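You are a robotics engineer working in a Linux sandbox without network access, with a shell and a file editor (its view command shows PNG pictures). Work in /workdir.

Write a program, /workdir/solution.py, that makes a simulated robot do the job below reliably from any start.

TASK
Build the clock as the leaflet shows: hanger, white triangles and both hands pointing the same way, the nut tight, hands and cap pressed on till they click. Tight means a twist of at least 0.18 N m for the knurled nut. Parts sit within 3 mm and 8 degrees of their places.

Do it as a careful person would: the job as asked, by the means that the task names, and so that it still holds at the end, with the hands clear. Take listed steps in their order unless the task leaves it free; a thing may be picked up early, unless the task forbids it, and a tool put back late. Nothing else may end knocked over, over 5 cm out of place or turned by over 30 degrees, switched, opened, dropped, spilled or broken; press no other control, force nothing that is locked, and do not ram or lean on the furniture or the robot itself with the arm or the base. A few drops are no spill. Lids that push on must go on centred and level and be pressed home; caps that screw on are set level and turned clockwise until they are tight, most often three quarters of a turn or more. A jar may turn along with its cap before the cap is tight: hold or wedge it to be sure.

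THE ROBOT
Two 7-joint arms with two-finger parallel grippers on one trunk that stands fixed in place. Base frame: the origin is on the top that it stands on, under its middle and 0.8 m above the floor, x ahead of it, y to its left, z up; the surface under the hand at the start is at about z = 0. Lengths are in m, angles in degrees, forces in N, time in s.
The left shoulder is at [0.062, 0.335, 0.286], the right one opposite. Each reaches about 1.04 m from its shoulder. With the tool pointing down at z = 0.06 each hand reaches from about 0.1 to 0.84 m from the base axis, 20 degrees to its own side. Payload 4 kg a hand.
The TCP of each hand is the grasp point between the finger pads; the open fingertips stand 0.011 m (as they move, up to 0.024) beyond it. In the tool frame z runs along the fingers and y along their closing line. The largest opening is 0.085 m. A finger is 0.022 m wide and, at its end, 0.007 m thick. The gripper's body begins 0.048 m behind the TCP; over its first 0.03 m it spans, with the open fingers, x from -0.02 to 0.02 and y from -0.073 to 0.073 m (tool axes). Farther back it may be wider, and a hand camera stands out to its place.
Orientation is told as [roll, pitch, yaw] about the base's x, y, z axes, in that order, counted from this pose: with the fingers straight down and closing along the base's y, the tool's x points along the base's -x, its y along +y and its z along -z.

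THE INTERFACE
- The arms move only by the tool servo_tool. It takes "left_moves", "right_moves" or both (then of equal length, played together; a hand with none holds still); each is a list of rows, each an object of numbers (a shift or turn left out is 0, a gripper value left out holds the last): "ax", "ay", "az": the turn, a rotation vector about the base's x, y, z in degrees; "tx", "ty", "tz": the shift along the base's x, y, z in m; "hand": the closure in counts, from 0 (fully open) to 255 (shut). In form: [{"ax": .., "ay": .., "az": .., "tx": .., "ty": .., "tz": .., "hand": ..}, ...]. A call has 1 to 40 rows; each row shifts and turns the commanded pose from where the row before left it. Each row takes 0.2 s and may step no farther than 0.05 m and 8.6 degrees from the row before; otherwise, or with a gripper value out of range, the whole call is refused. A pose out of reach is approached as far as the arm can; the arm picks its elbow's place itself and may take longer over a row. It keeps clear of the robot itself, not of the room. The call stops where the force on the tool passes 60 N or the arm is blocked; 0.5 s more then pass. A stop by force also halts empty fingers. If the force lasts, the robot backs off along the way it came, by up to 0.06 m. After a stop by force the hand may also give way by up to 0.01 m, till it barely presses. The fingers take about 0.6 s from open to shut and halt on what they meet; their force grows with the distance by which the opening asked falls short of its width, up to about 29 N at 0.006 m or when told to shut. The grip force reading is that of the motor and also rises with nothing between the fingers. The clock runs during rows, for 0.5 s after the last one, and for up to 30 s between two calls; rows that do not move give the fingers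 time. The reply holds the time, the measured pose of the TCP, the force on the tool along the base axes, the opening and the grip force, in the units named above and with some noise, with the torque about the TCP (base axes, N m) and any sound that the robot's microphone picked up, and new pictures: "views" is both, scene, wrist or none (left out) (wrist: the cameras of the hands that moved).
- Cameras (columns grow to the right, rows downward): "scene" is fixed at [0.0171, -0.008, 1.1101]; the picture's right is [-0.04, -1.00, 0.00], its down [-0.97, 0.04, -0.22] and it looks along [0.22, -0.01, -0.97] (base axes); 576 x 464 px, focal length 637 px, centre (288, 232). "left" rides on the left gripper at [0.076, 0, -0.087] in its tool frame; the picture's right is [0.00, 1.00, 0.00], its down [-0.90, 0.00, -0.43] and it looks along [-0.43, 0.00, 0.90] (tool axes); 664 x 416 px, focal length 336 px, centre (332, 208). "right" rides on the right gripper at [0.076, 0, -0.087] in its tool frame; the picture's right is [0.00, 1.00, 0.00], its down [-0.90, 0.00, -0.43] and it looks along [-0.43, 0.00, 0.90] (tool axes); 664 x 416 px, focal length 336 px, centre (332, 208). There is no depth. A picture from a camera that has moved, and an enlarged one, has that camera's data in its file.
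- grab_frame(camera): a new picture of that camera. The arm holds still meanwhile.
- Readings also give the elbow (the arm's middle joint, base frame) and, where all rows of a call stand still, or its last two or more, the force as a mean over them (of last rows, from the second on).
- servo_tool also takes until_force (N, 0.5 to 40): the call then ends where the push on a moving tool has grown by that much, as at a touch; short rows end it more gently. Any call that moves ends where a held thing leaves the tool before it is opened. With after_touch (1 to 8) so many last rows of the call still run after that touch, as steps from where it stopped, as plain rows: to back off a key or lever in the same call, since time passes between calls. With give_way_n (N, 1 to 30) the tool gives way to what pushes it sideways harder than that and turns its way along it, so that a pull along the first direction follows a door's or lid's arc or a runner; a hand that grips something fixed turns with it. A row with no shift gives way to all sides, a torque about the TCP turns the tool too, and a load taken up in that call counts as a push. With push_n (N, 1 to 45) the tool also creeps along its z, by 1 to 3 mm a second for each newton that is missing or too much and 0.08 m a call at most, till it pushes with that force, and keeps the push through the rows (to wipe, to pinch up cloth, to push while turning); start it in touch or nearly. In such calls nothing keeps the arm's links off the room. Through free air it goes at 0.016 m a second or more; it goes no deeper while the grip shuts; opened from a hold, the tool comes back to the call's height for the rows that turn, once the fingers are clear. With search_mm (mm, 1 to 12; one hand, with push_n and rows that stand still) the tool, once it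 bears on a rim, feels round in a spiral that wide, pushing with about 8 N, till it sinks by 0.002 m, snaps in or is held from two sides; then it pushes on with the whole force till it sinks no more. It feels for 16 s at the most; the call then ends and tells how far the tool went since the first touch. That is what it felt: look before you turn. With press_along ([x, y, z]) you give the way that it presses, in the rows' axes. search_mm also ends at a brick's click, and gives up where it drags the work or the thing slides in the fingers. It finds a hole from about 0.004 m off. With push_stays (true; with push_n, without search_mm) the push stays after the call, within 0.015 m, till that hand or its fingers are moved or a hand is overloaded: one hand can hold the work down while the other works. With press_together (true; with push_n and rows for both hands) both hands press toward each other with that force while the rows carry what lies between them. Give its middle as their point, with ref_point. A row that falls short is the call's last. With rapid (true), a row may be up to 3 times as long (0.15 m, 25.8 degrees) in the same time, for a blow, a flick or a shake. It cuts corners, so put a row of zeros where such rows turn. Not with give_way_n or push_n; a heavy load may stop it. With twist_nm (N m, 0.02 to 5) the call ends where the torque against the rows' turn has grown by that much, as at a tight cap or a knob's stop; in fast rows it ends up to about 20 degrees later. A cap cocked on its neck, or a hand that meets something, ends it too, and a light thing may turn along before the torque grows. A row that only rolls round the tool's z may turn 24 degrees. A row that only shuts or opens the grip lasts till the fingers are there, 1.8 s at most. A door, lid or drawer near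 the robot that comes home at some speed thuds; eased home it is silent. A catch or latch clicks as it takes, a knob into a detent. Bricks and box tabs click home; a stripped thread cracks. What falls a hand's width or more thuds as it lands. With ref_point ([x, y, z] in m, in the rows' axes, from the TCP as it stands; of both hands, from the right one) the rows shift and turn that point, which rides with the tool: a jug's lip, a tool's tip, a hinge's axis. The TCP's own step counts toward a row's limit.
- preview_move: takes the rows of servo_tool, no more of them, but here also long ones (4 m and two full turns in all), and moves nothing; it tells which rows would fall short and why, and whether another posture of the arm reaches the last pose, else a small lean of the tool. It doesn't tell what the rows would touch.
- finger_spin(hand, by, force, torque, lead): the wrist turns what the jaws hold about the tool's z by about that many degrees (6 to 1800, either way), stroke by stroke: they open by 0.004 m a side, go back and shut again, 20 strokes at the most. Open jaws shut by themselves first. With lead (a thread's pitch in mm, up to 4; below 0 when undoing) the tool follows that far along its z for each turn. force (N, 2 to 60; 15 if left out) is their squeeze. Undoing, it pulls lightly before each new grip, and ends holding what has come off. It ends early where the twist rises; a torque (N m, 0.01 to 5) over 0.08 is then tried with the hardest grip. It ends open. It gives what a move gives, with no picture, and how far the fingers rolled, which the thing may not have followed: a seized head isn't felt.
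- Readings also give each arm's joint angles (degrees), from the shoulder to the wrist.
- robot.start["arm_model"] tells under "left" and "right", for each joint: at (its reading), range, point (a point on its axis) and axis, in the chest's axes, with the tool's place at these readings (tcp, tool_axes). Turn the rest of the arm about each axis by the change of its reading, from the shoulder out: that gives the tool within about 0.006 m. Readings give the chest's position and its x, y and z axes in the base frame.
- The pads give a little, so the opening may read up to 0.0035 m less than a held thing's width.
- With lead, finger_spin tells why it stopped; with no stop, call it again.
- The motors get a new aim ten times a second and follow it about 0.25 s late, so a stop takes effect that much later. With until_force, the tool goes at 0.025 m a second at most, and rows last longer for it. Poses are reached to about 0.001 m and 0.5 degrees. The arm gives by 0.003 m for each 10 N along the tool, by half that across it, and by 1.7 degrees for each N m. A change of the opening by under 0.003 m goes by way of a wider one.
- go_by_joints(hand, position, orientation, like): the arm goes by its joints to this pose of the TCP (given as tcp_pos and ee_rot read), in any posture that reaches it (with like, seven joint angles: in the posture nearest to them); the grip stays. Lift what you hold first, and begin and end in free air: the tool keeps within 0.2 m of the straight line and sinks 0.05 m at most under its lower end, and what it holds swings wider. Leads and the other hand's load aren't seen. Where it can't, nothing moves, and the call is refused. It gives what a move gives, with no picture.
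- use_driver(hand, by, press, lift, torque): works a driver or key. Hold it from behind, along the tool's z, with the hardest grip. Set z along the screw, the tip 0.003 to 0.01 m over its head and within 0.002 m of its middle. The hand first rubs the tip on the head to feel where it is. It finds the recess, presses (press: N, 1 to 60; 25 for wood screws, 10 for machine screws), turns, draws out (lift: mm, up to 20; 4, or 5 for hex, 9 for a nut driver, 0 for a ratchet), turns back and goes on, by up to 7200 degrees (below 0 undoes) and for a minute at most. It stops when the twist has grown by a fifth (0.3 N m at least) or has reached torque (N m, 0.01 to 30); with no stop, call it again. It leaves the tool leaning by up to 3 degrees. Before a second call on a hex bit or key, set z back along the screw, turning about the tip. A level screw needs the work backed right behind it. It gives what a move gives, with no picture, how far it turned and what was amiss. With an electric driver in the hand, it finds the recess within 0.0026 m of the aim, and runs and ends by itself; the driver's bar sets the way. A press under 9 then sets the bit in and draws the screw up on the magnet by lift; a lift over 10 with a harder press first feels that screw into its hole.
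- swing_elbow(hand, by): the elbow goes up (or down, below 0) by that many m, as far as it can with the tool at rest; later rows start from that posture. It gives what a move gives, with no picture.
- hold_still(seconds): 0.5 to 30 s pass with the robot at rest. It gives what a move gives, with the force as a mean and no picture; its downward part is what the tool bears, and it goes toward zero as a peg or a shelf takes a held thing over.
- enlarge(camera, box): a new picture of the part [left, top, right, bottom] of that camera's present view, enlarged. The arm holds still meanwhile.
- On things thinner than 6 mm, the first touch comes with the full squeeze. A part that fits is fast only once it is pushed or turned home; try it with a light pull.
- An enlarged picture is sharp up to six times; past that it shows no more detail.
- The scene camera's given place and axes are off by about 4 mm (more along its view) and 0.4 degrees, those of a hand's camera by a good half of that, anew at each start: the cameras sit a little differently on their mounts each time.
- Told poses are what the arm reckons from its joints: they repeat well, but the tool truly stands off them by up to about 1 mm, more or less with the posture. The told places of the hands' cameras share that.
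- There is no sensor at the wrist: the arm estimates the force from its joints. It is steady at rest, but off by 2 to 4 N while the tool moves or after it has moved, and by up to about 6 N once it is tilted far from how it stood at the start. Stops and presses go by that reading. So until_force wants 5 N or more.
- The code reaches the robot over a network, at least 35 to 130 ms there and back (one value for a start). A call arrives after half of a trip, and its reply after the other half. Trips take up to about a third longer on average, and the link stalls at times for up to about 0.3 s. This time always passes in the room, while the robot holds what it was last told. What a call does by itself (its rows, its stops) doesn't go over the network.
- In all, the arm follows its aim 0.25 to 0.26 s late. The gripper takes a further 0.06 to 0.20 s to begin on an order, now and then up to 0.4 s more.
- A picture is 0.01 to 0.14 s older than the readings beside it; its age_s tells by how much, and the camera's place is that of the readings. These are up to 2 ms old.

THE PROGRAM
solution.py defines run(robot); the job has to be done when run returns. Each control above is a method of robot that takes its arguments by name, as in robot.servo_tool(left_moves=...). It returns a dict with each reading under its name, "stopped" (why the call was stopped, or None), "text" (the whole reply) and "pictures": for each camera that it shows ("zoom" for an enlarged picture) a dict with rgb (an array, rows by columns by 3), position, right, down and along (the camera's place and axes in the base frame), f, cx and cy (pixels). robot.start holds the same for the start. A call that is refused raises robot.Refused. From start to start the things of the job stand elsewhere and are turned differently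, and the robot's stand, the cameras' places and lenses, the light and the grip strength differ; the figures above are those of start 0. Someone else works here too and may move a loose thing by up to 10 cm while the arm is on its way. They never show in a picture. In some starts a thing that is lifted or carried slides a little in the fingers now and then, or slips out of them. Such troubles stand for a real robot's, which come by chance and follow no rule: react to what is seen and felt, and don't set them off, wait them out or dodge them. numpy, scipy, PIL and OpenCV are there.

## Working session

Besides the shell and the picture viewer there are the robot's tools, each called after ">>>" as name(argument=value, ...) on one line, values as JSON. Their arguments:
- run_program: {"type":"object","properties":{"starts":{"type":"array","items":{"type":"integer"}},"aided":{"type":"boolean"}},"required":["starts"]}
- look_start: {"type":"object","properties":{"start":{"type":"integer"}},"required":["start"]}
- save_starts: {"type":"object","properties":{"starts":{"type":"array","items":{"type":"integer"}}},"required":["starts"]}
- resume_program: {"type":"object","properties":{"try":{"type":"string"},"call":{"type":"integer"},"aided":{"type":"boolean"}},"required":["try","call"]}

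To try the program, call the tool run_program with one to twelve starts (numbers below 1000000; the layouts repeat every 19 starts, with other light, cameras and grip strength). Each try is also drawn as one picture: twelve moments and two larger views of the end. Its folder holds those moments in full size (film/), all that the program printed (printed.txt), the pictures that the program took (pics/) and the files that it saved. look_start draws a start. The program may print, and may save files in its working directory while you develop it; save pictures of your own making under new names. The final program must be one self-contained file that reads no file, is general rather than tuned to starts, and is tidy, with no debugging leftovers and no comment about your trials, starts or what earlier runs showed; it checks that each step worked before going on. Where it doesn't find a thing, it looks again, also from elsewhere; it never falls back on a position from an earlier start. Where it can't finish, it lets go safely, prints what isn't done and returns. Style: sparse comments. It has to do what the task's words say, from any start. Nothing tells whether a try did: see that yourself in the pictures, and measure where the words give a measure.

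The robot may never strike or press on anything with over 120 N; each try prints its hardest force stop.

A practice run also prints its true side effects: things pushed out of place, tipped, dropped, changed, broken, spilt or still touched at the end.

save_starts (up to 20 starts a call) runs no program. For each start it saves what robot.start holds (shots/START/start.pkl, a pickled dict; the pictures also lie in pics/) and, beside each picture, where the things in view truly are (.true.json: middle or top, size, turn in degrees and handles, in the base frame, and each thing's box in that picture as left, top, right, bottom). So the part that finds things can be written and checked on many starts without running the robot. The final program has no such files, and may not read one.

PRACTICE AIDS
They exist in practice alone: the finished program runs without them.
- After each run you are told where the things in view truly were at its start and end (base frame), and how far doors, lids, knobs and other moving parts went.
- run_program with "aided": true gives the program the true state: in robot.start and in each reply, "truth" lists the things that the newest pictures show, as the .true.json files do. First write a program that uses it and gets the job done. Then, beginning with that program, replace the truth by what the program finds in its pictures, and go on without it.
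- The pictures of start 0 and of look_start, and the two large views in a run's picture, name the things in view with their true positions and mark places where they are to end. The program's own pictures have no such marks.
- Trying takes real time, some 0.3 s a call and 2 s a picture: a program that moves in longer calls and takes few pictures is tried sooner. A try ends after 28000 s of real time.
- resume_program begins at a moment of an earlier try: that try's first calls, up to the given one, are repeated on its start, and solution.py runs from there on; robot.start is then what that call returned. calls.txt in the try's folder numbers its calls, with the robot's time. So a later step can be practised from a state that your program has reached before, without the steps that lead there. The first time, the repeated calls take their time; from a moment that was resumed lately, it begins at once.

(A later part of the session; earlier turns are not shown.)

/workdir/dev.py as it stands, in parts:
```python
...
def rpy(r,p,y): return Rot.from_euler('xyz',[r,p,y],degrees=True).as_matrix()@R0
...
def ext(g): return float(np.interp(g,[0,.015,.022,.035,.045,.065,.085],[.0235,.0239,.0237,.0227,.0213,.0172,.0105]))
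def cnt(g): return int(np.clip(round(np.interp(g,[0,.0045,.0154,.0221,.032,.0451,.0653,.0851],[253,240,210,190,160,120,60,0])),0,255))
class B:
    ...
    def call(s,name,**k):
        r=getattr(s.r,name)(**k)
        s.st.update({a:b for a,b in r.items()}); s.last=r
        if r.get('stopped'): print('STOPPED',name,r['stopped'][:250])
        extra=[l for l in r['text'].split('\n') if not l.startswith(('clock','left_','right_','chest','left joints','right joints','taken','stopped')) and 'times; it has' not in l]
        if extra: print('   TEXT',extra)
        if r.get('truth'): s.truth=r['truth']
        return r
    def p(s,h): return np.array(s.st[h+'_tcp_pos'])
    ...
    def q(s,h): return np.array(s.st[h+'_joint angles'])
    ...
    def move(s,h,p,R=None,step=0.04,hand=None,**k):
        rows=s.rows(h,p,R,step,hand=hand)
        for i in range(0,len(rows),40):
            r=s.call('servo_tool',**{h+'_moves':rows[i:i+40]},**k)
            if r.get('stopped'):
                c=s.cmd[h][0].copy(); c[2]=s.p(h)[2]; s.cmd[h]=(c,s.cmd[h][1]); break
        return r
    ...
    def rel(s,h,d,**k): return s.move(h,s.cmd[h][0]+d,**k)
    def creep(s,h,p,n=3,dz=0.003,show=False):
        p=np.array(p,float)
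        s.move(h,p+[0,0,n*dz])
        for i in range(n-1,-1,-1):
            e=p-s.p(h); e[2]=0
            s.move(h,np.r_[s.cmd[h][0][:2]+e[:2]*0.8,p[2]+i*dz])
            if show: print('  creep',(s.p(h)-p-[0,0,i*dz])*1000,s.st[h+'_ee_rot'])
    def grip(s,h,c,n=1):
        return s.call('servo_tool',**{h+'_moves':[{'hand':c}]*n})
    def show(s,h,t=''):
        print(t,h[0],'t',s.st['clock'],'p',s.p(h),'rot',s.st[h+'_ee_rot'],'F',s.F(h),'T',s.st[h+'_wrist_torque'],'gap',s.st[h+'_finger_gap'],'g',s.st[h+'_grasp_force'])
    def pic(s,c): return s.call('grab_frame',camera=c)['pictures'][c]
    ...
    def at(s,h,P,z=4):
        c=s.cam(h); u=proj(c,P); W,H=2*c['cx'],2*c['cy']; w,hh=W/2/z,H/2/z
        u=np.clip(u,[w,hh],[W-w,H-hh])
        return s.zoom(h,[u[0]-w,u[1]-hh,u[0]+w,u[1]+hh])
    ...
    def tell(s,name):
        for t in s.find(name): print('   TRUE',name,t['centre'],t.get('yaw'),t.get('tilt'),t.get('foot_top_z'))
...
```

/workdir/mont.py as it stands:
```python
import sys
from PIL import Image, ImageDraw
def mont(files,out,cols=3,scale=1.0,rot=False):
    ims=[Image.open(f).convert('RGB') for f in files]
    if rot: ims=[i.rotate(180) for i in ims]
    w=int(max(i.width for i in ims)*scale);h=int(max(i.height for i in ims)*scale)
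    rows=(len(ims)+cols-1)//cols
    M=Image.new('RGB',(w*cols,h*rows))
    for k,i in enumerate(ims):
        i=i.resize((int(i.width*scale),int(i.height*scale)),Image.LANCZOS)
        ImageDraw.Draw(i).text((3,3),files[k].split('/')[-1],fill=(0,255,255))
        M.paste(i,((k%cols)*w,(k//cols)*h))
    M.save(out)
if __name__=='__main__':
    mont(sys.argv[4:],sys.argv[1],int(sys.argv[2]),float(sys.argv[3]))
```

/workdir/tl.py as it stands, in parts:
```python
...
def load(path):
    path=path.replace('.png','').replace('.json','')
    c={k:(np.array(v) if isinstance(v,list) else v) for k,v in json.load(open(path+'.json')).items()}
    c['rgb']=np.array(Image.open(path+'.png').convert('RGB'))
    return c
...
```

View /workdir/v/a.png

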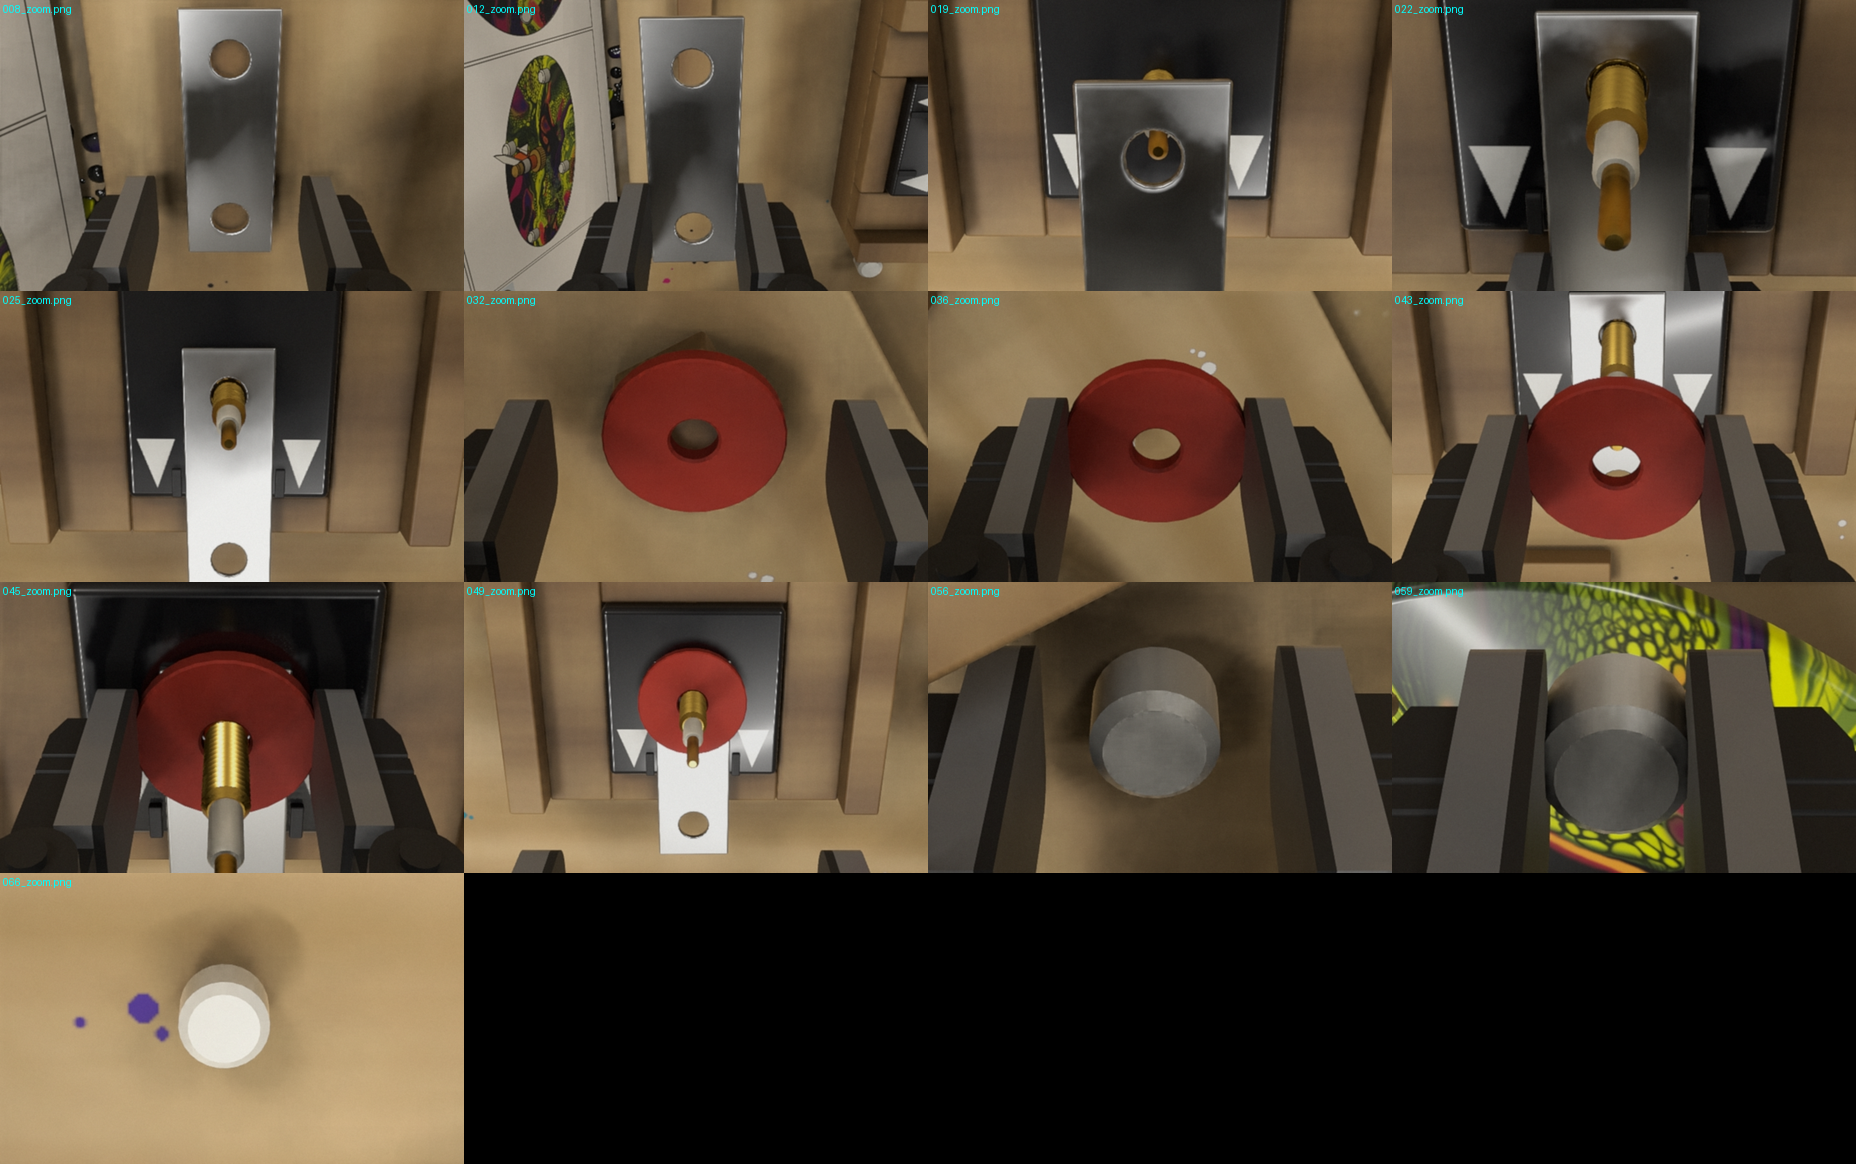

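View /workdir/runs/007_start6/film.png

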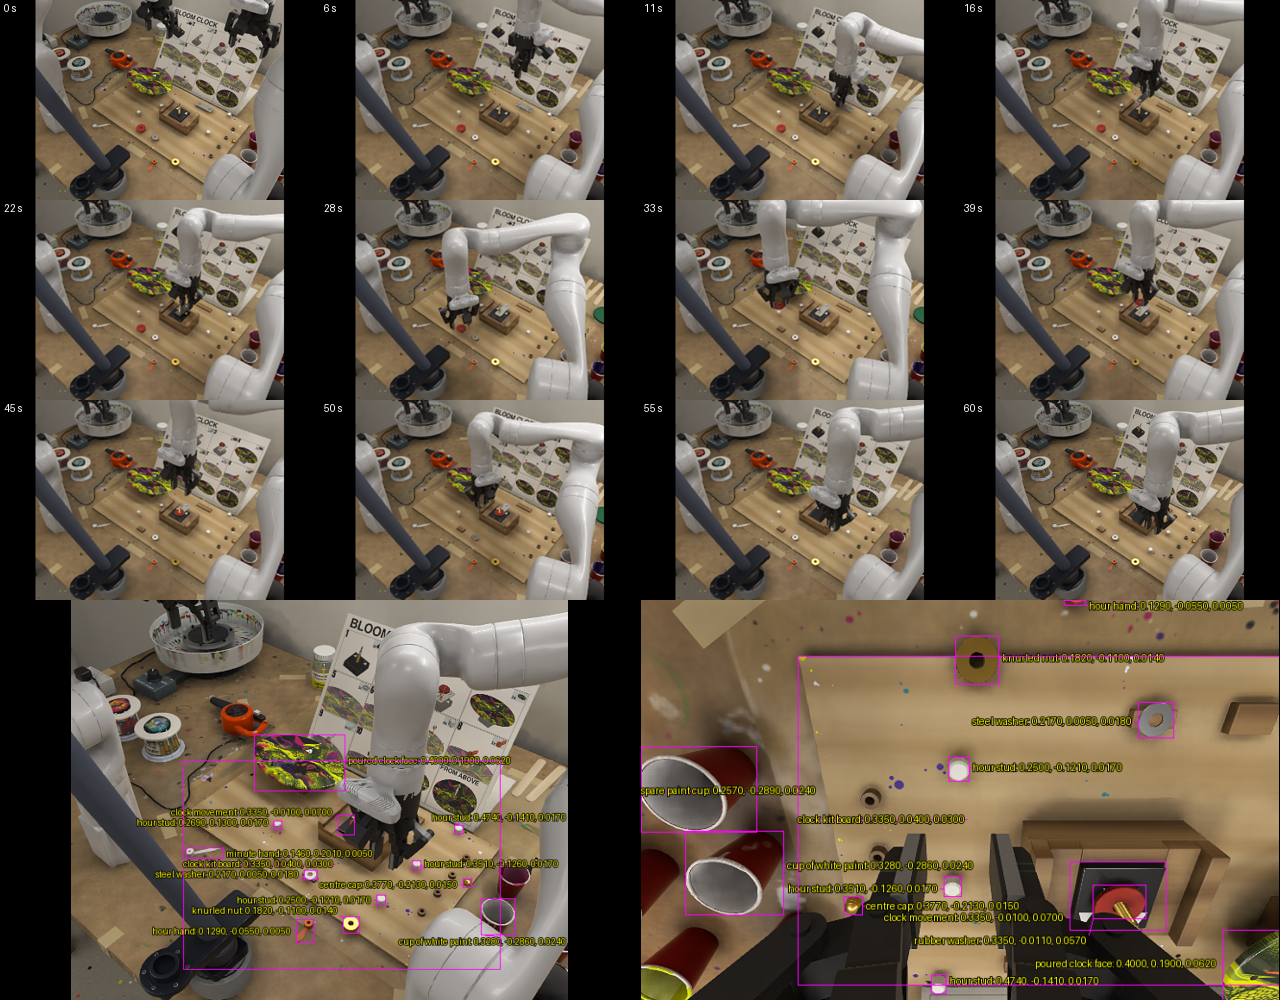

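```bash
cd /workdir; cat > solution.py <<'EOF'
import sys,os,time
sys.path.insert(0,'/workdir')
from dev import *
def run(robot):
    b=B(robot)
    M=np.array([0.335,-0.01,0]); Fc=np.array([.4,.19,0])
    g=.04; e=ext(g); d=np.array([0,.112,0]); y=np.array([0,1,0]); z=np.array([0,0,1])
    def both(t): b.show('left',t); b.show('right',t); b.tell('poured clock face')
    b.move('right',Fc-d-.008*y+.18*z,rpy(0,0,90),hand=cnt(g))
    b.move('left',Fc+d+.008*y+.18*z,rpy(0,0,-90),hand=cnt(g))
    print(b.q('left'),b.q('right'))
    b.pic('left'); b.pic('right')
    b.both(Fc+d+.008*y+(.052+e)*z,Fc-d-.008*y+(.052+e)*z); both('down')
    b.both(Fc+d+.002*y+(.052+e)*z,Fc-d-.002*y+(.052+e)*z,step=.002); both('near')
    for k in (0.001,0,-.001,-.002,-.003):
        b.both(Fc+d+k*y+(.052+e)*z,Fc-d-k*y+(.052+e)*z,step=.002); both('k%g'%k)
    b.pic('left'); b.pic('right'); b.at('scene',Fc+.06*z,3)
    def carry(v,step=.02,**k): return b.both(b.cmd['left'][0]+v,b.cmd['right'][0]+v,step=step,**k)
    carry(.01*z); both('up1')
    carry(.05*z); both('up'); b.at('scene',Fc+.12*z,3)
    carry(M-Fc); both('over'); b.at('scene',M+.11*z,4); b.pic('left'); b.pic('right')
    carry(-.03*z,.005,until_force=6); both('down'); b.at('scene',M+.11*z,4)
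    carry(-.028*z,.005,until_force=6); both('down'); b.at('scene',M+.08*z,4)
EOF
```

```text
(no output)
```

>>> resume_program(try="007_start6", call=56, aided=true)

```text
start 6: the program ran to its end; ended at 83 s after 30 calls; force stops 0; side effects: ck face is still touched; picture: runs/008_start6/film.png
truly, at the start (base frame, m): clock hanger middle [0.453, -0.045, 0.018], turned 0.0 degrees; rubber washer middle [0.217, 0.07, 0.019], turned -90.0 degrees; poured clock face middle [0.4, 0.19, 0.062], turned -90.0 degrees; steel washer middle [0.217, 0.005, 0.018], turned -90.0 degrees; hour stud middle [0.474, -0.141, 0.017], turned -20.0 degrees; hour stud middle [0.351, -0.126, 0.017], turned 14.0 degrees; hour stud middle [0.269, 0.13, 0.017], turned 97.0 degrees; hour stud middle [0.351, 0.086, 0.017], turned -78.0 degrees; knurled nut middle [0.182, -0.11, 0.014], turned 151.0 degrees; hour hand middle [0.129, -0.055, 0.005], turned 99.0 degrees; minute hand middle [0.146, 0.201, 0.005], turned -125.0 degrees; centre cap middle [0.377, -0.213, 0.015], turned -4.0 degrees; clock leaflet middle [0.595, 0.05, 0.133], turned -90.0 degrees; clock kit board middle [0.335, 0.04, 0.03], turned -90.0 degrees; clock movement middle [0.335, -0.01, 0.07], turned -90.0 degrees; cup of magenta paint middle [0.416, -0.272, 0.024], turned -90.0 degrees
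truly, at the end (base frame, m): clock hanger middle [0.358, -0.01, 0.054], turned -90.0 degrees; rubber washer middle [0.335, -0.011, 0.057], turned -152.0 degrees; poured clock face middle [0.4, 0.193, 0.064], turned -90.0 degrees; steel washer middle [0.217, 0.005, 0.018], turned -90.0 degrees; hour stud middle [0.474, -0.141, 0.017], turned -20.0 degrees; hour stud middle [0.351, -0.126, 0.017], turned 14.0 degrees; hour stud middle [0.269, 0.13, 0.017], turned 97.0 degrees; hour stud middle [0.25, -0.121, 0.017], turned -138.0 degrees; knurled nut middle [0.182, -0.11, 0.014], turned 151.0 degrees; hour hand middle [0.129, -0.055, 0.005], turned 99.0 degrees; minute hand middle [0.146, 0.201, 0.005], turned -125.0 degrees; centre cap middle [0.377, -0.213, 0.015], turned -4.0 degrees; clock kit board middle [0.335, 0.04, 0.03], turned -90.0 degrees; clock movement middle [0.335, -0.01, 0.07], turned -90.0 degrees; cup of white paint middle [0.328, -0.286, 0.024], turned -50.0 degrees; cup of magenta paint middle [0.416, -0.272, 0.024], turned -90.0 degrees
truly, parts that move: blower switch slides from 0 (shut) to 9 (open) mm: 0 at the start, 0 to 0 on the way, 0 at the end
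.19, 0.062] -90.0 0 [0.059, 0.065]
k-0.001 l t 71.4 p [0.3948 0.308  0.0838] rot [0.0, 0.1, -82.4] F [0.2 0.  0.5] T [0.09, 0.01, 0.06] gap 0.0397 g 0.0
k-0.001 r t 71.4 p [0.4    0.0789 0.0736] rot [-0.1, 0.2, 90.1] F [-0.1 -0.3  0. ] T [0.13, -0.04, 0.0] gap 0.0397 g 0.1
   TRUE poured clock face [0.4, 0.19, 0.062] -90.0 0 [0.059, 0.065]
k-0.002 l t 72.2 p [0.3948 0.3064 0.0834] rot [0.0, 0.0, -82.4] F [ 0.5  1.1 -0.2] T [0.04, -0.16, -0.08] gap 0.0397 g 0.0
k-0.002 r t 72.2 p [0.3999 0.0803 0.0737] rot [-0.1, 0.2, 90.1] F [-0.3 -0.4  0.2] T [0.12, -0.08, 0.04] gap 0.0397 g 0.1
   TRUE poured clock face [0.4, 0.192, 0.062] -90.0 0 [0.059, 0.065]
k-0.003 l t 73.0 p [0.3956 0.3057 0.0836] rot [0.0, 0.0, -82.4] F [0.1 0.8 0.6] T [0.12, -0.05, -0.17] gap 0.0397 g 0.0
k-0.003 r t 73.0 p [0.4002 0.0818 0.0736] rot [0.0, 0.2, 90.1] F [ 0.1 -0.6  0. ] T [0.1, -0.03, 0.04] gap 0.0397 g 0.0
   TRUE poured clock face [0.4, 0.193, 0.062] -90.0 0 [0.059, 0.065]
up1 l t 74.2 p [0.3948 0.3055 0.0933] rot [0.0, 0.0, -82.3] F [ 1.4 -0.8 -0.6] T [0.06, -0.15, -0.34] gap 0.0397 g 0.0
up1 r t 74.2 p [0.3998 0.0817 0.0843] rot [-0.1, 0.1, 90.1] F [-0.6  0.  -0.3] T [0.22, -0.14, -0.09] gap 0.0397 g 0.0
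   TRUE poured clock face [0.4, 0.193, 0.062] -90.0 0 [0.059, 0.065]
up l t 75.3 p [0.3946 0.3053 0.1441] rot [0.1, 0.0, -82.4] F [ 0.3 -0.9 -1.4] T [0.17, 0.05, -0.15] gap 0.0397 g 0.0
up r t 75.3 p [0.3995 0.0818 0.1341] rot [0.0, 0.2, 90.1] F [ 0.6 -0.5 -0.8] T [0.22, 0.13, -0.06] gap 0.0397 g 0.1
   TRUE poured clock face [0.4, 0.193, 0.062] -90.0 0 [0.059, 0.065]
over l t 78.3 p [0.3302 0.1053 0.1438] rot [0.1, 0.1, -82.3] F [ 0.6 -0.7 -0.6] T [0.01, 0.13, -0.11] gap 0.0397 g 0.2
over r t 78.3 p [ 0.3353 -0.1188  0.134 ] rot [-0.1, 0.0, 90.1] F [-0.8  0.6 -0.9] T [0.18, -0.1, 0.04] gap 0.0397 g 0.0
   TRUE poured clock face [0.4, 0.193, 0.062] -90.0 0 [0.059, 0.065]
down l t 80.5 p [0.3301 0.1058 0.1133] rot [0.0, 0.0, -82.3] F [ 0.8 -1.   0.4] T [0.25, 0.0, -0.07] gap 0.0397 g 0.0
down r t 80.5 p [ 0.3347 -0.1185  0.1035] rot [0.0, 0.2, 90.1] F [-0.6  0.1  0.5] T [0.13, -0.05, 0.21] gap 0.0397 g 0.1
   TRUE poured clock face [0.4, 0.193, 0.062] -90.0 0 [0.059, 0.065]
down l t 82.5 p [0.3303 0.1051 0.0859] rot [0.0, -0.1, -82.4] F [ 0.6 -1.   1.6] T [0.25, 0.14, -0.05] gap 0.0397 g 0.4
down r t 82.5 p [ 0.3349 -0.1182  0.0753] rot [0.0, 0.1, 90.1] F [-0.7 -0.3  0.4] T [0.2, -0.07, 0.05] gap 0.0397 g 0.1
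   TRUE poured clock face [0.4, 0.193, 0.064] -90.0 3 [0.056, 0.072]
```

```bash
cd /workdir; head -12 runs/008_start6/printed.txt; cat runs/008_start6/calls.txt | tail -32 | head -8
```

```text
   TEXT ['left hand out of reach, approached as far as the arm can: row 12 (row 12: joint 6, 7 at its end (1 is at the shoulder); short by 0.013 m and 8.0 degrees)']
[ -37.    82.2 -125.5  115.3   65.4  117.4  175.4] [  16.5   74.3 -101.9   79.4   76.3  104.3  170.8]
down l t 67.6 p [0.3948 0.317  0.0835] rot [-0.1, 0.0, -82.3] F [-0.2 -1.6  0.3] T [0.13, 0.01, -0.04] gap 0.0397 g 0.1
down r t 67.6 p [0.4005 0.0705 0.0736] rot [0.0, 0.2, 90.1] F [-1.   0.  -0.1] T [0.13, -0.07, -0.04] gap 0.0397 g 0.1
   TRUE poured clock face [0.4, 0.19, 0.062] -90.0 0 [0.059, 0.065]
near l t 69.0 p [0.3951 0.3106 0.0836] rot [0.0, 0.0, -82.4] F [-0.1 -0.5  0.1] T [0.16, 0.0, 0.01] gap 0.0397 g 0.1
near r t 69.0 p [0.4006 0.0769 0.0737] rot [0.0, 0.2, 90.1] F [-0.9  0.  -0.1] T [0.08, -0.18, 0.03] gap 0.0397 g 0.0
   TRUE poured clock face [0.4, 0.19, 0.062] -90.0 0 [0.059, 0.065]
k0.001 l t 69.8 p [0.395  0.3093 0.0838] rot [0.0, 0.0, -82.4] F [ 0.8 -1.2  0.1] T [0.35, 0.05, -0.06] gap 0.0397 g 0.0
k0.001 r t 69.8 p [0.3997 0.0775 0.0735] rot [-0.1, 0.2, 90.1] F [-0.4 -0.6 -0.1] T [0.19, -0.03, -0.16] gap 0.0397 g 0.0
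   TRUE poured clock face [0.4, 0.19, 0.062] -90.0 0 [0.059, 0.065]
k0 l t 70.6 p [0.3951 0.3093 0.0839] rot [0.0, 0.0, -82.3] F [ 0.8 -0.9 -0.3] T [0.3, 0.13, -0.01] gap 0.0397 g 0.0
55 60.1 s servo_tool
56 60.2 s enlarge
57 63.2 s servo_tool
58 66.2 s servo_tool
59 66.3 s grab_frame
60 66.4 s grab_frame
61 67.6 s servo_tool
62 69.0 s servo_tool
```

```bash
cd /workdir; cat >> dev.py <<'EOF'
class Kin:
    def __init__(s,m,chest):
        s.at=np.array(m['at']); s.pt=np.array(m['point'])+chest; a=np.array(m['axis']); s.ax=a/np.linalg.norm(a,axis=1)[:,None]
        s.tcp=np.array(m['tcp'])+chest; s.R=Rot.from_matrix(np.array(m['tool_axes']).T).as_matrix(); s.rng=np.array(m['range'])
    def fk(s,q):
        R=np.eye(3);t=np.zeros(3);P=[];A=[]
        Rs=Rot.from_rotvec(s.ax*np.radians(q-s.at)[:,None]).as_matrix()
        for i in range(7):
            P.append(R@s.pt[i]+t);A.append(R@s.ax[i])
            t=t+R@(s.pt[i]-Rs[i]@s.pt[i]);R=R@Rs[i]
        return R@s.tcp+t,R@s.R,np.array(P),np.array(A)
    def step(s,q,p,R,it=3):
        for _ in range(it):
            p0,R0_,P,A=s.fk(q)
            J=np.r_[np.cross(A,p0-P).T,A.T*.3]
            e=np.r_[p-p0,Rot.from_matrix(R@R0_.T).as_rotvec()*.3]
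            q=q+np.degrees(J.T@np.linalg.solve(J@J.T+1e-4*np.eye(6),e))
        return q
def travel(b,h,p,R,hand=None,model=None):
    k=b.kin[h]; p0,Rc=b.cmd[h]; p=np.array(p,float)
    w=Rot.from_matrix(R@Rc.T).as_rotvec(); n=np.linalg.norm(w)
    best=None
    for ww in ([w,w-2*np.pi*w/n] if n>.3 else [w]):
        q=b.q(h)
        for t in np.linspace(0,1,15)[1:]: q=k.step(q,p0+(p-p0)*t,Rot.from_rotvec(ww*t).as_matrix()@Rc)
        if best is None or abs(q[6])<abs(best[1][6]): best=(ww,q)
    ww=np.degrees(best[0]); m=max(1,math.ceil(np.linalg.norm(ww)/8),math.ceil(np.linalg.norm(p-p0)/.04))
    row=dict(zip(['tx','ty','tz','ax','ay','az'],map(float,np.r_[p-p0,ww]/m)))
    if hand is not None: row['hand']=hand
    for i in range(0,m,40): b.call('servo_tool',**{h+'_moves':[row]*min(40,m-i)})
    b.cmd[h]=(p,R); print('travel',h,best[1].round(),b.q(h))
def setup(robot):
    b=B(robot); import pickle
    m=robot.start.get('arm_model') or pickle.load(open('/workdir/shots/6/start.pkl','rb'))['arm_model']
    b.kin={h:Kin(m[h],np.array(robot.start['chest position']) if 'chest position' in robot.start else np.array([0,0,.2857])) for h in m}
    return b
EOF
python3 - <<'EOF'
import re
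s=open('/workdir/solution.py').read()
s=s.replace("b=B(robot)","b=setup(robot); print(robot.start.keys())\n    if 'left_tcp_pos' not in b.st: pass")
s=s.replace("b.move('right',Fc-d-.008*y+.18*z,rpy(0,0,90),hand=cnt(g))","b.rel('right',[0,0,.06]);travel(b,'right',Fc-d-.008*y+.18*z,rpy(0,0,90),hand=cnt(g))")
s=s.replace("b.move('left',Fc+d+.008*y+.18*z,rpy(0,0,-90),hand=cnt(g))","travel(b,'left',Fc+d+.008*y+.18*z,rpy(0,0,-90),hand=cnt(g))")
s=s.replace("(0.001,0,-.001,-.002,-.003)","(0.0,-.001,-.002,-.003)")
open('/workdir/solution.py','w').write(s)
EOF
```

```text
(no output)
```

>>> resume_program(try="007_start6", call=56, aided=true)

```text
start 6: the program ran to its end; ended at 92 s after 30 calls; force stops 0; side effects: ck face is still touched; picture: runs/009_start6/film.png
truly, at the start (base frame, m): clock hanger middle [0.453, -0.045, 0.018], turned 0.0 degrees; rubber washer middle [0.217, 0.07, 0.019], turned -90.0 degrees; poured clock face middle [0.4, 0.19, 0.062], turned -90.0 degrees; steel washer middle [0.217, 0.005, 0.018], turned -90.0 degrees; hour stud middle [0.474, -0.141, 0.017], turned -20.0 degrees; hour stud middle [0.351, -0.126, 0.017], turned 14.0 degrees; hour stud middle [0.269, 0.13, 0.017], turned 97.0 degrees; hour stud middle [0.351, 0.086, 0.017], turned -78.0 degrees; knurled nut middle [0.182, -0.11, 0.014], turned 151.0 degrees; hour hand middle [0.129, -0.055, 0.005], turned 99.0 degrees; minute hand middle [0.146, 0.201, 0.005], turned -125.0 degrees; centre cap middle [0.377, -0.213, 0.015], turned -4.0 degrees; clock leaflet middle [0.595, 0.05, 0.133], turned -90.0 degrees; clock kit board middle [0.335, 0.04, 0.03], turned -90.0 degrees; clock movement middle [0.335, -0.01, 0.07], turned -90.0 degrees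; cup of magenta paint middle [0.416, -0.272, 0.024], turned -90.0 degrees
truly, at the end (base frame, m): poured clock face middle [0.334, -0.011, 0.063], turned -90.0 degrees; steel washer middle [0.217, 0.005, 0.018], turned -90.0 degrees; hour stud middle [0.474, -0.141, 0.017], turned -20.0 degrees; hour stud middle [0.351, -0.126, 0.017], turned 14.0 degrees; hour stud middle [0.269, 0.13, 0.017], turned 97.0 degrees; hour stud middle [0.25, -0.121, 0.017], turned -138.0 degrees; knurled nut middle [0.182, -0.11, 0.014], turned 151.0 degrees; hour hand middle [0.129, -0.055, 0.005], turned 99.0 degrees; minute hand middle [0.146, 0.201, 0.005], turned -125.0 degrees; centre cap middle [0.377, -0.213, 0.015], turned -4.0 degrees; clock kit board middle [0.335, 0.04, 0.03], turned -90.0 degrees; clock movement middle [0.335, -0.011, 0.07], turned -90.0 degrees; cup of white paint middle [0.328, -0.286, 0.024], turned -50.0 degrees; cup of magenta paint middle [0.416, -0.272, 0.024], turned -90.0 degrees; clock leaflet middle [0.595, 0.05, 0.133], turned -90.0 degrees; cup of purple paint middle [0.345, -0.38, 0.024], turned -159.0 degrees
truly, parts that move: blower switch slides from 0 (shut) to 9 (open) mm: 0 at the start, 0 to 0 on the way, 0 at the end
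ce [0.4, 0.189, 0.062] -90.0 0 [0.059, 0.065]
k-0.001 l t 80.6 p [0.4004 0.3007 0.0744] rot [0.0, -0.1, -90.1] F [-0.3  2.6  0.9] T [0.14, 0.02, -0.29] gap 0.0397 g 0.2
k-0.001 r t 80.6 p [0.3998 0.0779 0.0739] rot [-0.2, 0.2, 89.9] F [ 0.1 -3.8  1.1] T [0.13, -0.12, 0.12] gap 0.04 g 0.8
   TRUE poured clock face [0.4, 0.189, 0.062] -90.0 0 [0.059, 0.065]
k-0.002 l t 81.4 p [0.4005 0.3004 0.0745] rot [0.0, 0.0, -90.1] F [-0.5  5.   1.4] T [0.01, 0.15, -0.37] gap 0.0397 g 0.3
k-0.002 r t 81.4 p [0.4    0.078  0.0738] rot [-0.1, 0.3, 89.9] F [-0.2 -5.2  1.1] T [0.1, -0.03, 0.1] gap 0.04 g 0.4
   TRUE poured clock face [0.4, 0.189, 0.062] -90.0 0 [0.059, 0.065]
k-0.003 l t 82.2 p [0.4003 0.3002 0.0745] rot [0.0, 0.1, -90.0] F [-0.1  6.9  2. ] T [0.19, 0.27, -0.3] gap 0.04 g 0.8
k-0.003 r t 82.2 p [0.4001 0.078  0.0738] rot [-0.1, 0.4, 89.9] F [-0.9 -7.4  1.8] T [0.03, -0.04, 0.1] gap 0.0403 g 1.1
   TRUE poured clock face [0.4, 0.189, 0.062] -90.0 0 [0.059, 0.065]
up1 l t 83.4 p [0.4004 0.2998 0.0843] rot [0.1, 0.1, -90.1] F [ 1.   5.2 -1.4] T [0.28, 0.1, -0.22] gap 0.04 g 0.3
up1 r t 83.4 p [0.4004 0.0776 0.0822] rot [0.0, 0.5, 89.9] F [-0.5 -6.  -0.7] T [0.11, -0.02, -0.09] gap 0.0403 g 1.1
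   TRUE poured clock face [0.4, 0.188, 0.071] -90.0 0 [0.067, 0.075]
up l t 84.6 p [0.4003 0.3003 0.1348] rot [0.2, 0.1, -90.1] F [ 0.1  4.8 -2.1] T [0.1, 0.1, -0.43] gap 0.04 g 0.3
up r t 84.6 p [0.4002 0.0781 0.1324] rot [-0.1, 0.5, 89.9] F [ 0.3 -6.2 -1.6] T [0.1, -0.01, -0.1] gap 0.0403 g 0.7
   TRUE poured clock face [0.4, 0.189, 0.121] -90.0 0 [0.117, 0.125]
over l t 87.5 p [0.3355 0.1008 0.1345] rot [0.1, 0.3, -90.1] F [ 0.   6.1 -0.9] T [0.08, 0.22, -0.07] gap 0.04 g 0.5
over r t 87.5 p [ 0.3346 -0.1215  0.1327] rot [0.1, 0.2, 89.8] F [ 0.  -5.5 -1.1] T [-0.07, 0.13, 0.05] gap 0.04 g 0.8
   TRUE poured clock face [0.335, -0.011, 0.121] -90.0 0 [0.118, 0.125]
down l t 89.7 p [0.336  0.1006 0.104 ] rot [-0.1, 0.2, -90.1] F [-0.5  5.7 -0.4] T [0.27, 0.13, 0.04] gap 0.04 g 0.2
down r t 89.7 p [ 0.3344 -0.1218  0.1033] rot [0.1, 0.4, 89.7] F [ 1.2 -6.2 -0.8] T [-0.16, 0.09, -0.03] gap 0.04 g 0.3
   TRUE poured clock face [0.335, -0.011, 0.091] -91.0 0 [0.088, 0.095]
down l t 91.7 p [0.3349 0.1001 0.0756] rot [-0.1, 0.2, -90.1] F [0.5 5.8 0.2] T [0.17, 0.18, 0.17] gap 0.04 g 0.8
down r t 91.7 p [ 0.3342 -0.1221  0.075 ] rot [0.1, 0.4, 89.8] F [ 0.  -5.3  0.2] T [-0.01, -0.02, 0.07] gap 0.0403 g 1.2
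   TRUE poured clock face [0.335, -0.011, 0.063] -90.0 0 [0.06, 0.066]
```

```bash
cd /workdir; head -9 runs/009_start6/printed.txt | cut -c1-200; python3 mont.py v/a.png 4 0.7 $(ls runs/009_start6/pics/*.png | tail -n 11)
```

```text
dict_keys(['stopped', 'text', 'clock', 'left_tcp_pos', 'left_ee_rot', 'left_ft_force', 'left_wrist_torque', 'left_finger_gap', 'left_grasp_force', 'left_joint angles', 'left_elbow', 'right_tcp_pos', '
travel right [  37.   37.  -22.   80.   15.   65. -151.] [  36.3   37.8  -23.1   80.3   15.4   65.1 -151.5]
travel left [ -16.   16.  -24.  116.    8.   50. -102.] [ -16.5   15.8  -24.3  115.9    8.2   49.9 -102.2]
[ -16.5   15.8  -24.3  115.9    8.2   49.9 -102.2] [  36.3   37.5  -23.1   80.6   15.4   64.8 -151.5]
down l t 77.4 p [0.4008 0.3079 0.0746] rot [-0.1, -0.3, -90.0] F [-0.1 -2.4  0.2] T [0.25, -0.09, 0.0] gap 0.0397 g 0.0
down r t 77.4 p [0.3997 0.0699 0.0735] rot [-0.1, 0.0, 90.2] F [-0.3  0.   0.4] T [0.08, 0.06, 0.02] gap 0.0397 g 0.1
   TRUE poured clock face [0.4, 0.19, 0.062] -90.0 0 [0.059, 0.065]
near l t 78.8 p [0.4004 0.3023 0.0745] rot [0.1, -0.2, -90.1] F [ 0.7 -1.1  0.7] T [0.46, 0.08, -0.1] gap 0.0397 g 0.2
near r t 78.8 p [0.3996 0.0766 0.0731] rot [-0.1, 0.0, 90.2] F [-0.6  0.1 -0.2] T [0.17, -0.07, 0.05] gap 0.0397 g 0.0
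```

View /workdir/v/a.png

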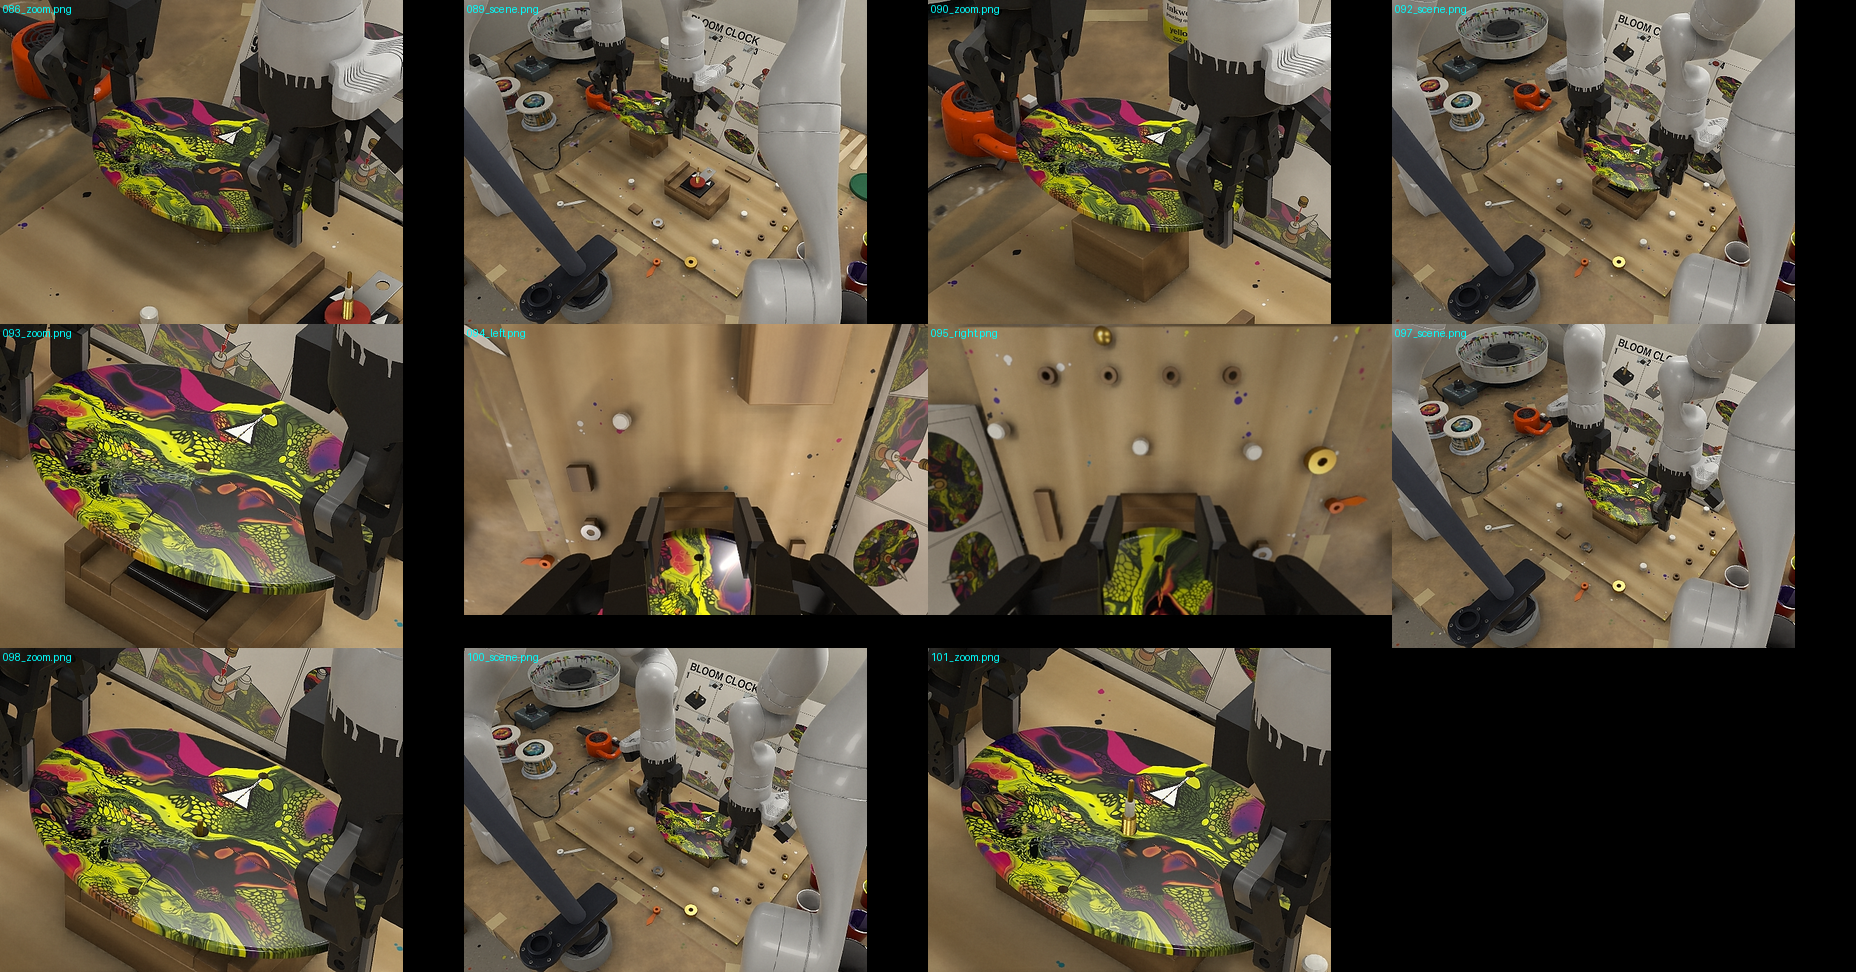

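```bash
cd /workdir
cat > solution.py <<'EOF'
import sys,os,time
sys.path.insert(0,'/workdir')
from dev import *
def run(robot):
    b=setup(robot)
    M=np.array([0.335,-0.01,0]); y=np.array([0,1,0]); z=np.array([0,0,1])
    b.both(b.cmd['left'][0]+.008*y,b.cmd['right'][0]-.008*y,step=.004)
    b.both(b.cmd['left'][0]+.15*z,b.cmd['right'][0]+.15*z)
    b.move('left',[.3,.35,.25])
    h='right'
    e=ext(.022)
    travel(b,h,[.217,.005,.2],rpy(0,0,-90),hand=cnt(.036))
    b.creep(h,[.217,.005,.016+e]); b.at(h,[.217,.005,.02],4); b.tell('poured clock face')
    b.grip(h,255); b.show(h,'steel'); b.rel(h,[0,0,.11]); b.at(h,b.p(h)+[0,0,-e],4); b.tell('steel washer')
    travel(b,h,M+[0,0,.13+e],rpy(0,0,0)); b.pic(h); b.at(h,M+[0,0,.1],3)
    b.creep(h,M+[0,0,.106+e],show=True); b.at(h,M+[0,0,.1],4)
    b.move(h,b.cmd[h][0]*[1,1,0]+[0,0,.06+e],step=.01,until_force=6); b.show(h,'down'); b.at(h,M+[0.0,0,.065],4); b.tell('steel washer')
    b.grip(h,cnt(.034)); b.rel(h,[0,0,.08]); b.at(h,M+[0.0,0,.08],4); b.tell('steel washer')
    e=ext(.026)
    travel(b,h,[.182,-.11,.15],rpy(0,0,0),hand=cnt(.04))
    b.creep(h,[.182,-.11,.0105+e]); b.at(h,[.182,-.11,.015],4)
    b.grip(h,255); b.show(h,'nut'); b.rel(h,[0,0,.11]); b.at(h,b.p(h)+[0,0,-e],4); b.tell('knurled nut')
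    travel(b,h,M+[0,0,.13+e],rpy(0,0,0)); b.at(h,M+[0,0,.12],3)
    b.creep(h,M+[0,0,.106+e],show=True); b.at(h,M+[0,0,.1],4)
    b.move(h,b.cmd[h][0]*[1,1,0]+[0,0,.06+e],step=.01,until_force=6); b.show(h,'down'); b.at(h,M+[0.0,0,.075],4); b.tell('knurled nut')
    r=b.call('finger_spin',hand=h,by=360,lead=1.0,torque=0.25); b.show(h,'spin'); b.at(h,M+[0.0,0,.075],4); b.tell('knurled nut'); b.tell('poured clock face')
    print(b.q(h))
    r=b.call('finger_spin',hand=h,by=720,lead=1.0,torque=0.25); b.show(h,'spin'); b.at(h,M+[0.0,0,.075],4); b.tell('knurled nut'); b.tell('poured clock face')
EOF
```

```text
(no output)
```

>>> resume_program(try="009_start6", call=86, aided=true)

```text
start 6: the program ran to its end; ended at 221 s after 47 calls; force stops 0; side effects: none; picture: runs/010_start6/film.png
truly, at the start (base frame, m): clock hanger middle [0.453, -0.045, 0.018], turned 0.0 degrees; rubber washer middle [0.217, 0.07, 0.019], turned -90.0 degrees; poured clock face middle [0.4, 0.19, 0.062], turned -90.0 degrees; steel washer middle [0.217, 0.005, 0.018], turned -90.0 degrees; hour stud middle [0.474, -0.141, 0.017], turned -20.0 degrees; hour stud middle [0.351, -0.126, 0.017], turned 14.0 degrees; hour stud middle [0.269, 0.13, 0.017], turned 97.0 degrees; hour stud middle [0.351, 0.086, 0.017], turned -78.0 degrees; knurled nut middle [0.182, -0.11, 0.014], turned 151.0 degrees; hour hand middle [0.129, -0.055, 0.005], turned 99.0 degrees; minute hand middle [0.146, 0.201, 0.005], turned -125.0 degrees; centre cap middle [0.377, -0.213, 0.015], turned -4.0 degrees; clock leaflet middle [0.595, 0.05, 0.133], turned -90.0 degrees; clock kit board middle [0.335, 0.04, 0.03], turned -90.0 degrees; clock movement middle [0.335, -0.01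, 0.07], turned -90.0 degrees; cup of magenta paint middle [0.416, -0.272, 0.024], turned -90.0 degrees
truly, at the end (base frame, m): clock hanger middle [0.358, -0.01, 0.054], turned -92.0 degrees; poured clock face middle [0.335, -0.009, 0.062], turned -94.0 degrees; steel washer middle [0.223, 0.006, 0.018], turned -84.0 degrees; hour stud middle [0.351, -0.126, 0.017], turned 14.0 degrees; hour stud middle [0.269, 0.13, 0.017], turned 97.0 degrees; hour stud middle [0.25, -0.121, 0.017], turned -138.0 degrees; knurled nut middle [0.335, -0.01, 0.075], turned 158.0 degrees; hour hand middle [0.129, -0.055, 0.005], turned 99.0 degrees; minute hand middle [0.146, 0.201, 0.005], turned -125.0 degrees; centre cap middle [0.377, -0.213, 0.015], turned -4.0 degrees; clock movement middle [0.335, -0.01, 0.07], turned -91.0 degrees; clock kit board middle [0.335, 0.04, 0.03], turned -90.0 degrees; wet coaster middle [0.295, 0.505, 0.063], turned 110.0 degrees; clock leaflet middle [0.595, 0.05, 0.133], turned -90.0 degrees; yoghurt pot middle [0.295, 0.505, 0.03], turned 30.0 degrees; cup of magenta paint middle [0.416, -0.272, 0.024], turned -90.0 degrees
truly, parts that move: blower switch slides from 0 (shut) to 9 (open) mm: 0 at the start, 0 to 0 on the way, 0 at the end
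171 0.0053 0.0421] rot [0.2, -0.3, -90.0] F [-0.9  0.5  3.9] T [-0.04, -0.04, -0.01] gap 0.0 g 10.9
STOPPED servo_tool stopped in row 3 (right hand): the held thing left the tool; the commanded pose is now the measured one
   TRUE steel washer [0.223, 0.006, 0.018] -84.0 0 [0.017, 0.019]
travel right [  5.  56. -83. 103.  57.  77.  78.] [  5.6  55.3 -82.4 102.7  57.   76.4  78.3]
  creep [ 0.7  0.7 -1.1] [0.1, -0.1, 0.1]
  creep [-0.4  0.  -1. ] [0.1, -0.2, 0.2]
  creep [-0.4  0.1 -0.8] [0.1, -0.1, 0.2]
STOPPED servo_tool stopped in row 2 (right hand): the force on the tool changed by as much as was asked; the commanded pose now lies on the row's line, as far along as the tool got
down r t 120.9 p [ 0.3346 -0.0097  0.1261] rot [0.1, -0.1, 0.2] F [ 0.1 -0.4  1.5] T [0.09, 0.05, 0.05] gap 0.0 g 16.9
   TRUE steel washer [0.223, 0.006, 0.018] -84.0 0 [0.017, 0.019]
   TRUE steel washer [0.223, 0.006, 0.018] -84.0 0 [0.017, 0.019]
travel right [ -0.  43. -94. 132.  50.  63.  57.] [  0.2  42.3 -93.5 131.9  49.8  62.3  56.7]
nut r t 130.1 p [ 0.1808 -0.1096  0.0341] rot [0.2, -0.1, 0.2] F [ 0.2  0.3 -0.1] T [0.17, 0.07, -0.07] gap 0.0237 g 21.2
   TRUE knurled nut [0.183, -0.11, 0.123] 159.0 1 [0.118, 0.128]
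travel right [  5.  55. -82. 103.  57.  76.  78.] [  5.7  54.9 -81.9 102.5  56.6  76.2  78.7]
  creep [ 0.3     0.7    -0.1923] [0.2, -0.1, 0.2]
  creep [ 0.      0.6    -0.0923] [0.1, -0.1, 0.2]
  creep [-0.1    -0.9    -0.3923] [0.1, -0.1, 0.2]
STOPPED servo_tool stopped in row 5 (right hand): the force on the tool changed by as much as was asked; the commanded pose now lies on the row's line, as far along as the tool got
down r t 138.6 p [ 0.3344 -0.0104  0.0985] rot [0.1, -0.2, 0.2] F [-1.1  0.  -0.3] T [0.02, 0.05, 0.01] gap 0.0237 g 20.4
   TRUE knurled nut [0.335, -0.011, 0.078] 159.0 0 [0.074, 0.083]
   TEXT ['fingers rolled: 360.0', 'strokes: 3']
spin r t 160.9 p [ 0.336  -0.0109  0.0977] rot [-0.1, 0.1, 179.6] F [ 0.5 -0.4 -0.5] T [0.16, 0.11, 0.01] gap 0.0358 g 0.0
   TRUE knurled nut [0.335, -0.011, 0.077] 158.0 0 [0.073, 0.082]
   TRUE poured clock face [0.335, -0.011, 0.062] -91.0 0 [0.059, 0.065]
[ 35.1  33.  -19.9 107.8  16.1  41.8 -64.5]
   TEXT ['fingers rolled: 720.0', 'strokes: 6']
spin r t 220.6 p [ 0.3353 -0.0101  0.0963] rot [-0.9, -0.3, 179.8] F [-1.1 -1.4 -0.9] T [0.46, -0.14, 0.11] gap 0.0371 g 0.0
   TRUE knurled nut [0.335, -0.01, 0.075] 158.0 0 [0.07, 0.079]
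   TRUE poured clock face [0.335, -0.009, 0.062] -94.0 0 [0.059, 0.065]
```

```bash
cd /workdir; head -9 runs/010_start6/printed.txt | cut -c1-200; tail -48 runs/010_start6/calls.txt | tr '\n' ';'; python3 mont.py v/a.png 4 0.7 $(ls runs/010_start6/pics/*.png | tail -n 14)
```

```text
travel right [ 18.  31. -68. 108.  33.  63.  -9.] [ 18.   33.3 -70.1 107.3  34.8  65.1 -11. ]
   TRUE poured clock face [0.335, -0.011, 0.062] -91.0 1 [0.057, 0.067]
steel r t 112.0 p [0.2171 0.0053 0.0421] rot [0.2, -0.3, -90.0] F [-0.9  0.5  3.9] T [-0.04, -0.04, -0.01] gap 0.0 g 10.9
STOPPED servo_tool stopped in row 3 (right hand): the held thing left the tool; the commanded pose is now the measured one
   TRUE steel washer [0.223, 0.006, 0.018] -84.0 0 [0.017, 0.019]
travel right [  5.  56. -83. 103.  57.  77.  78.] [  5.6  55.3 -82.4 102.7  57.   76.4  78.3]
  creep [ 0.7  0.7 -1.1] [0.1, -0.1, 0.1]
  creep [-0.4  0.  -1. ] [0.1, -0.2, 0.2]
  creep [-0.4  0.1 -0.8] [0.1, -0.1, 0.2]
86 91.9 s enlarge;87 93.1 s servo_tool;88 94.5 s servo_tool;89 97.2 s servo_tool;90 102.4 s servo_tool;91 104.0 s servo_tool;92 104.8 s servo_tool;93 105.5 s servo_tool;94 106.3 s servo_tool;95 106.4 s enlarge;96 112.0 s servo_tool;97 113.0 s servo_tool;98 113.2 s enlarge;99 116.3 s servo_tool;100 116.4 s grab_frame;101 116.5 s enlarge;102 117.3 s servo_tool;103 118.1 s servo_tool;104 118.9 s servo_tool;105 119.7 s servo_tool;106 119.8 s enlarge;107 120.9 s servo_tool;108 121.0 s enlarge;109 122.2 s servo_tool;110 123.3 s servo_tool;111 123.4 s enlarge;112 125.2 s servo_tool;113 126.4 s servo_tool;114 127.2 s servo_tool;115 128.0 s servo_tool;116 128.8 s servo_tool;117 128.9 s enlarge;118 130.1 s servo_tool;119 131.3 s servo_tool;120 131.4 s enlarge;121 133.0 s servo_tool;122 133.1 s enlarge;123 133.9 s servo_tool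;124 134.7 s servo_tool;125 135.5 s servo_tool;126 136.2 s servo_tool;127 136.3 s enlarge;128 138.6 s servo_tool;129 138.6 s enlarge;130 160.9 s finger_spin;131 161.0 s enlarge;132 220.6 s finger_spin;133 220.7 s enlarge;
```

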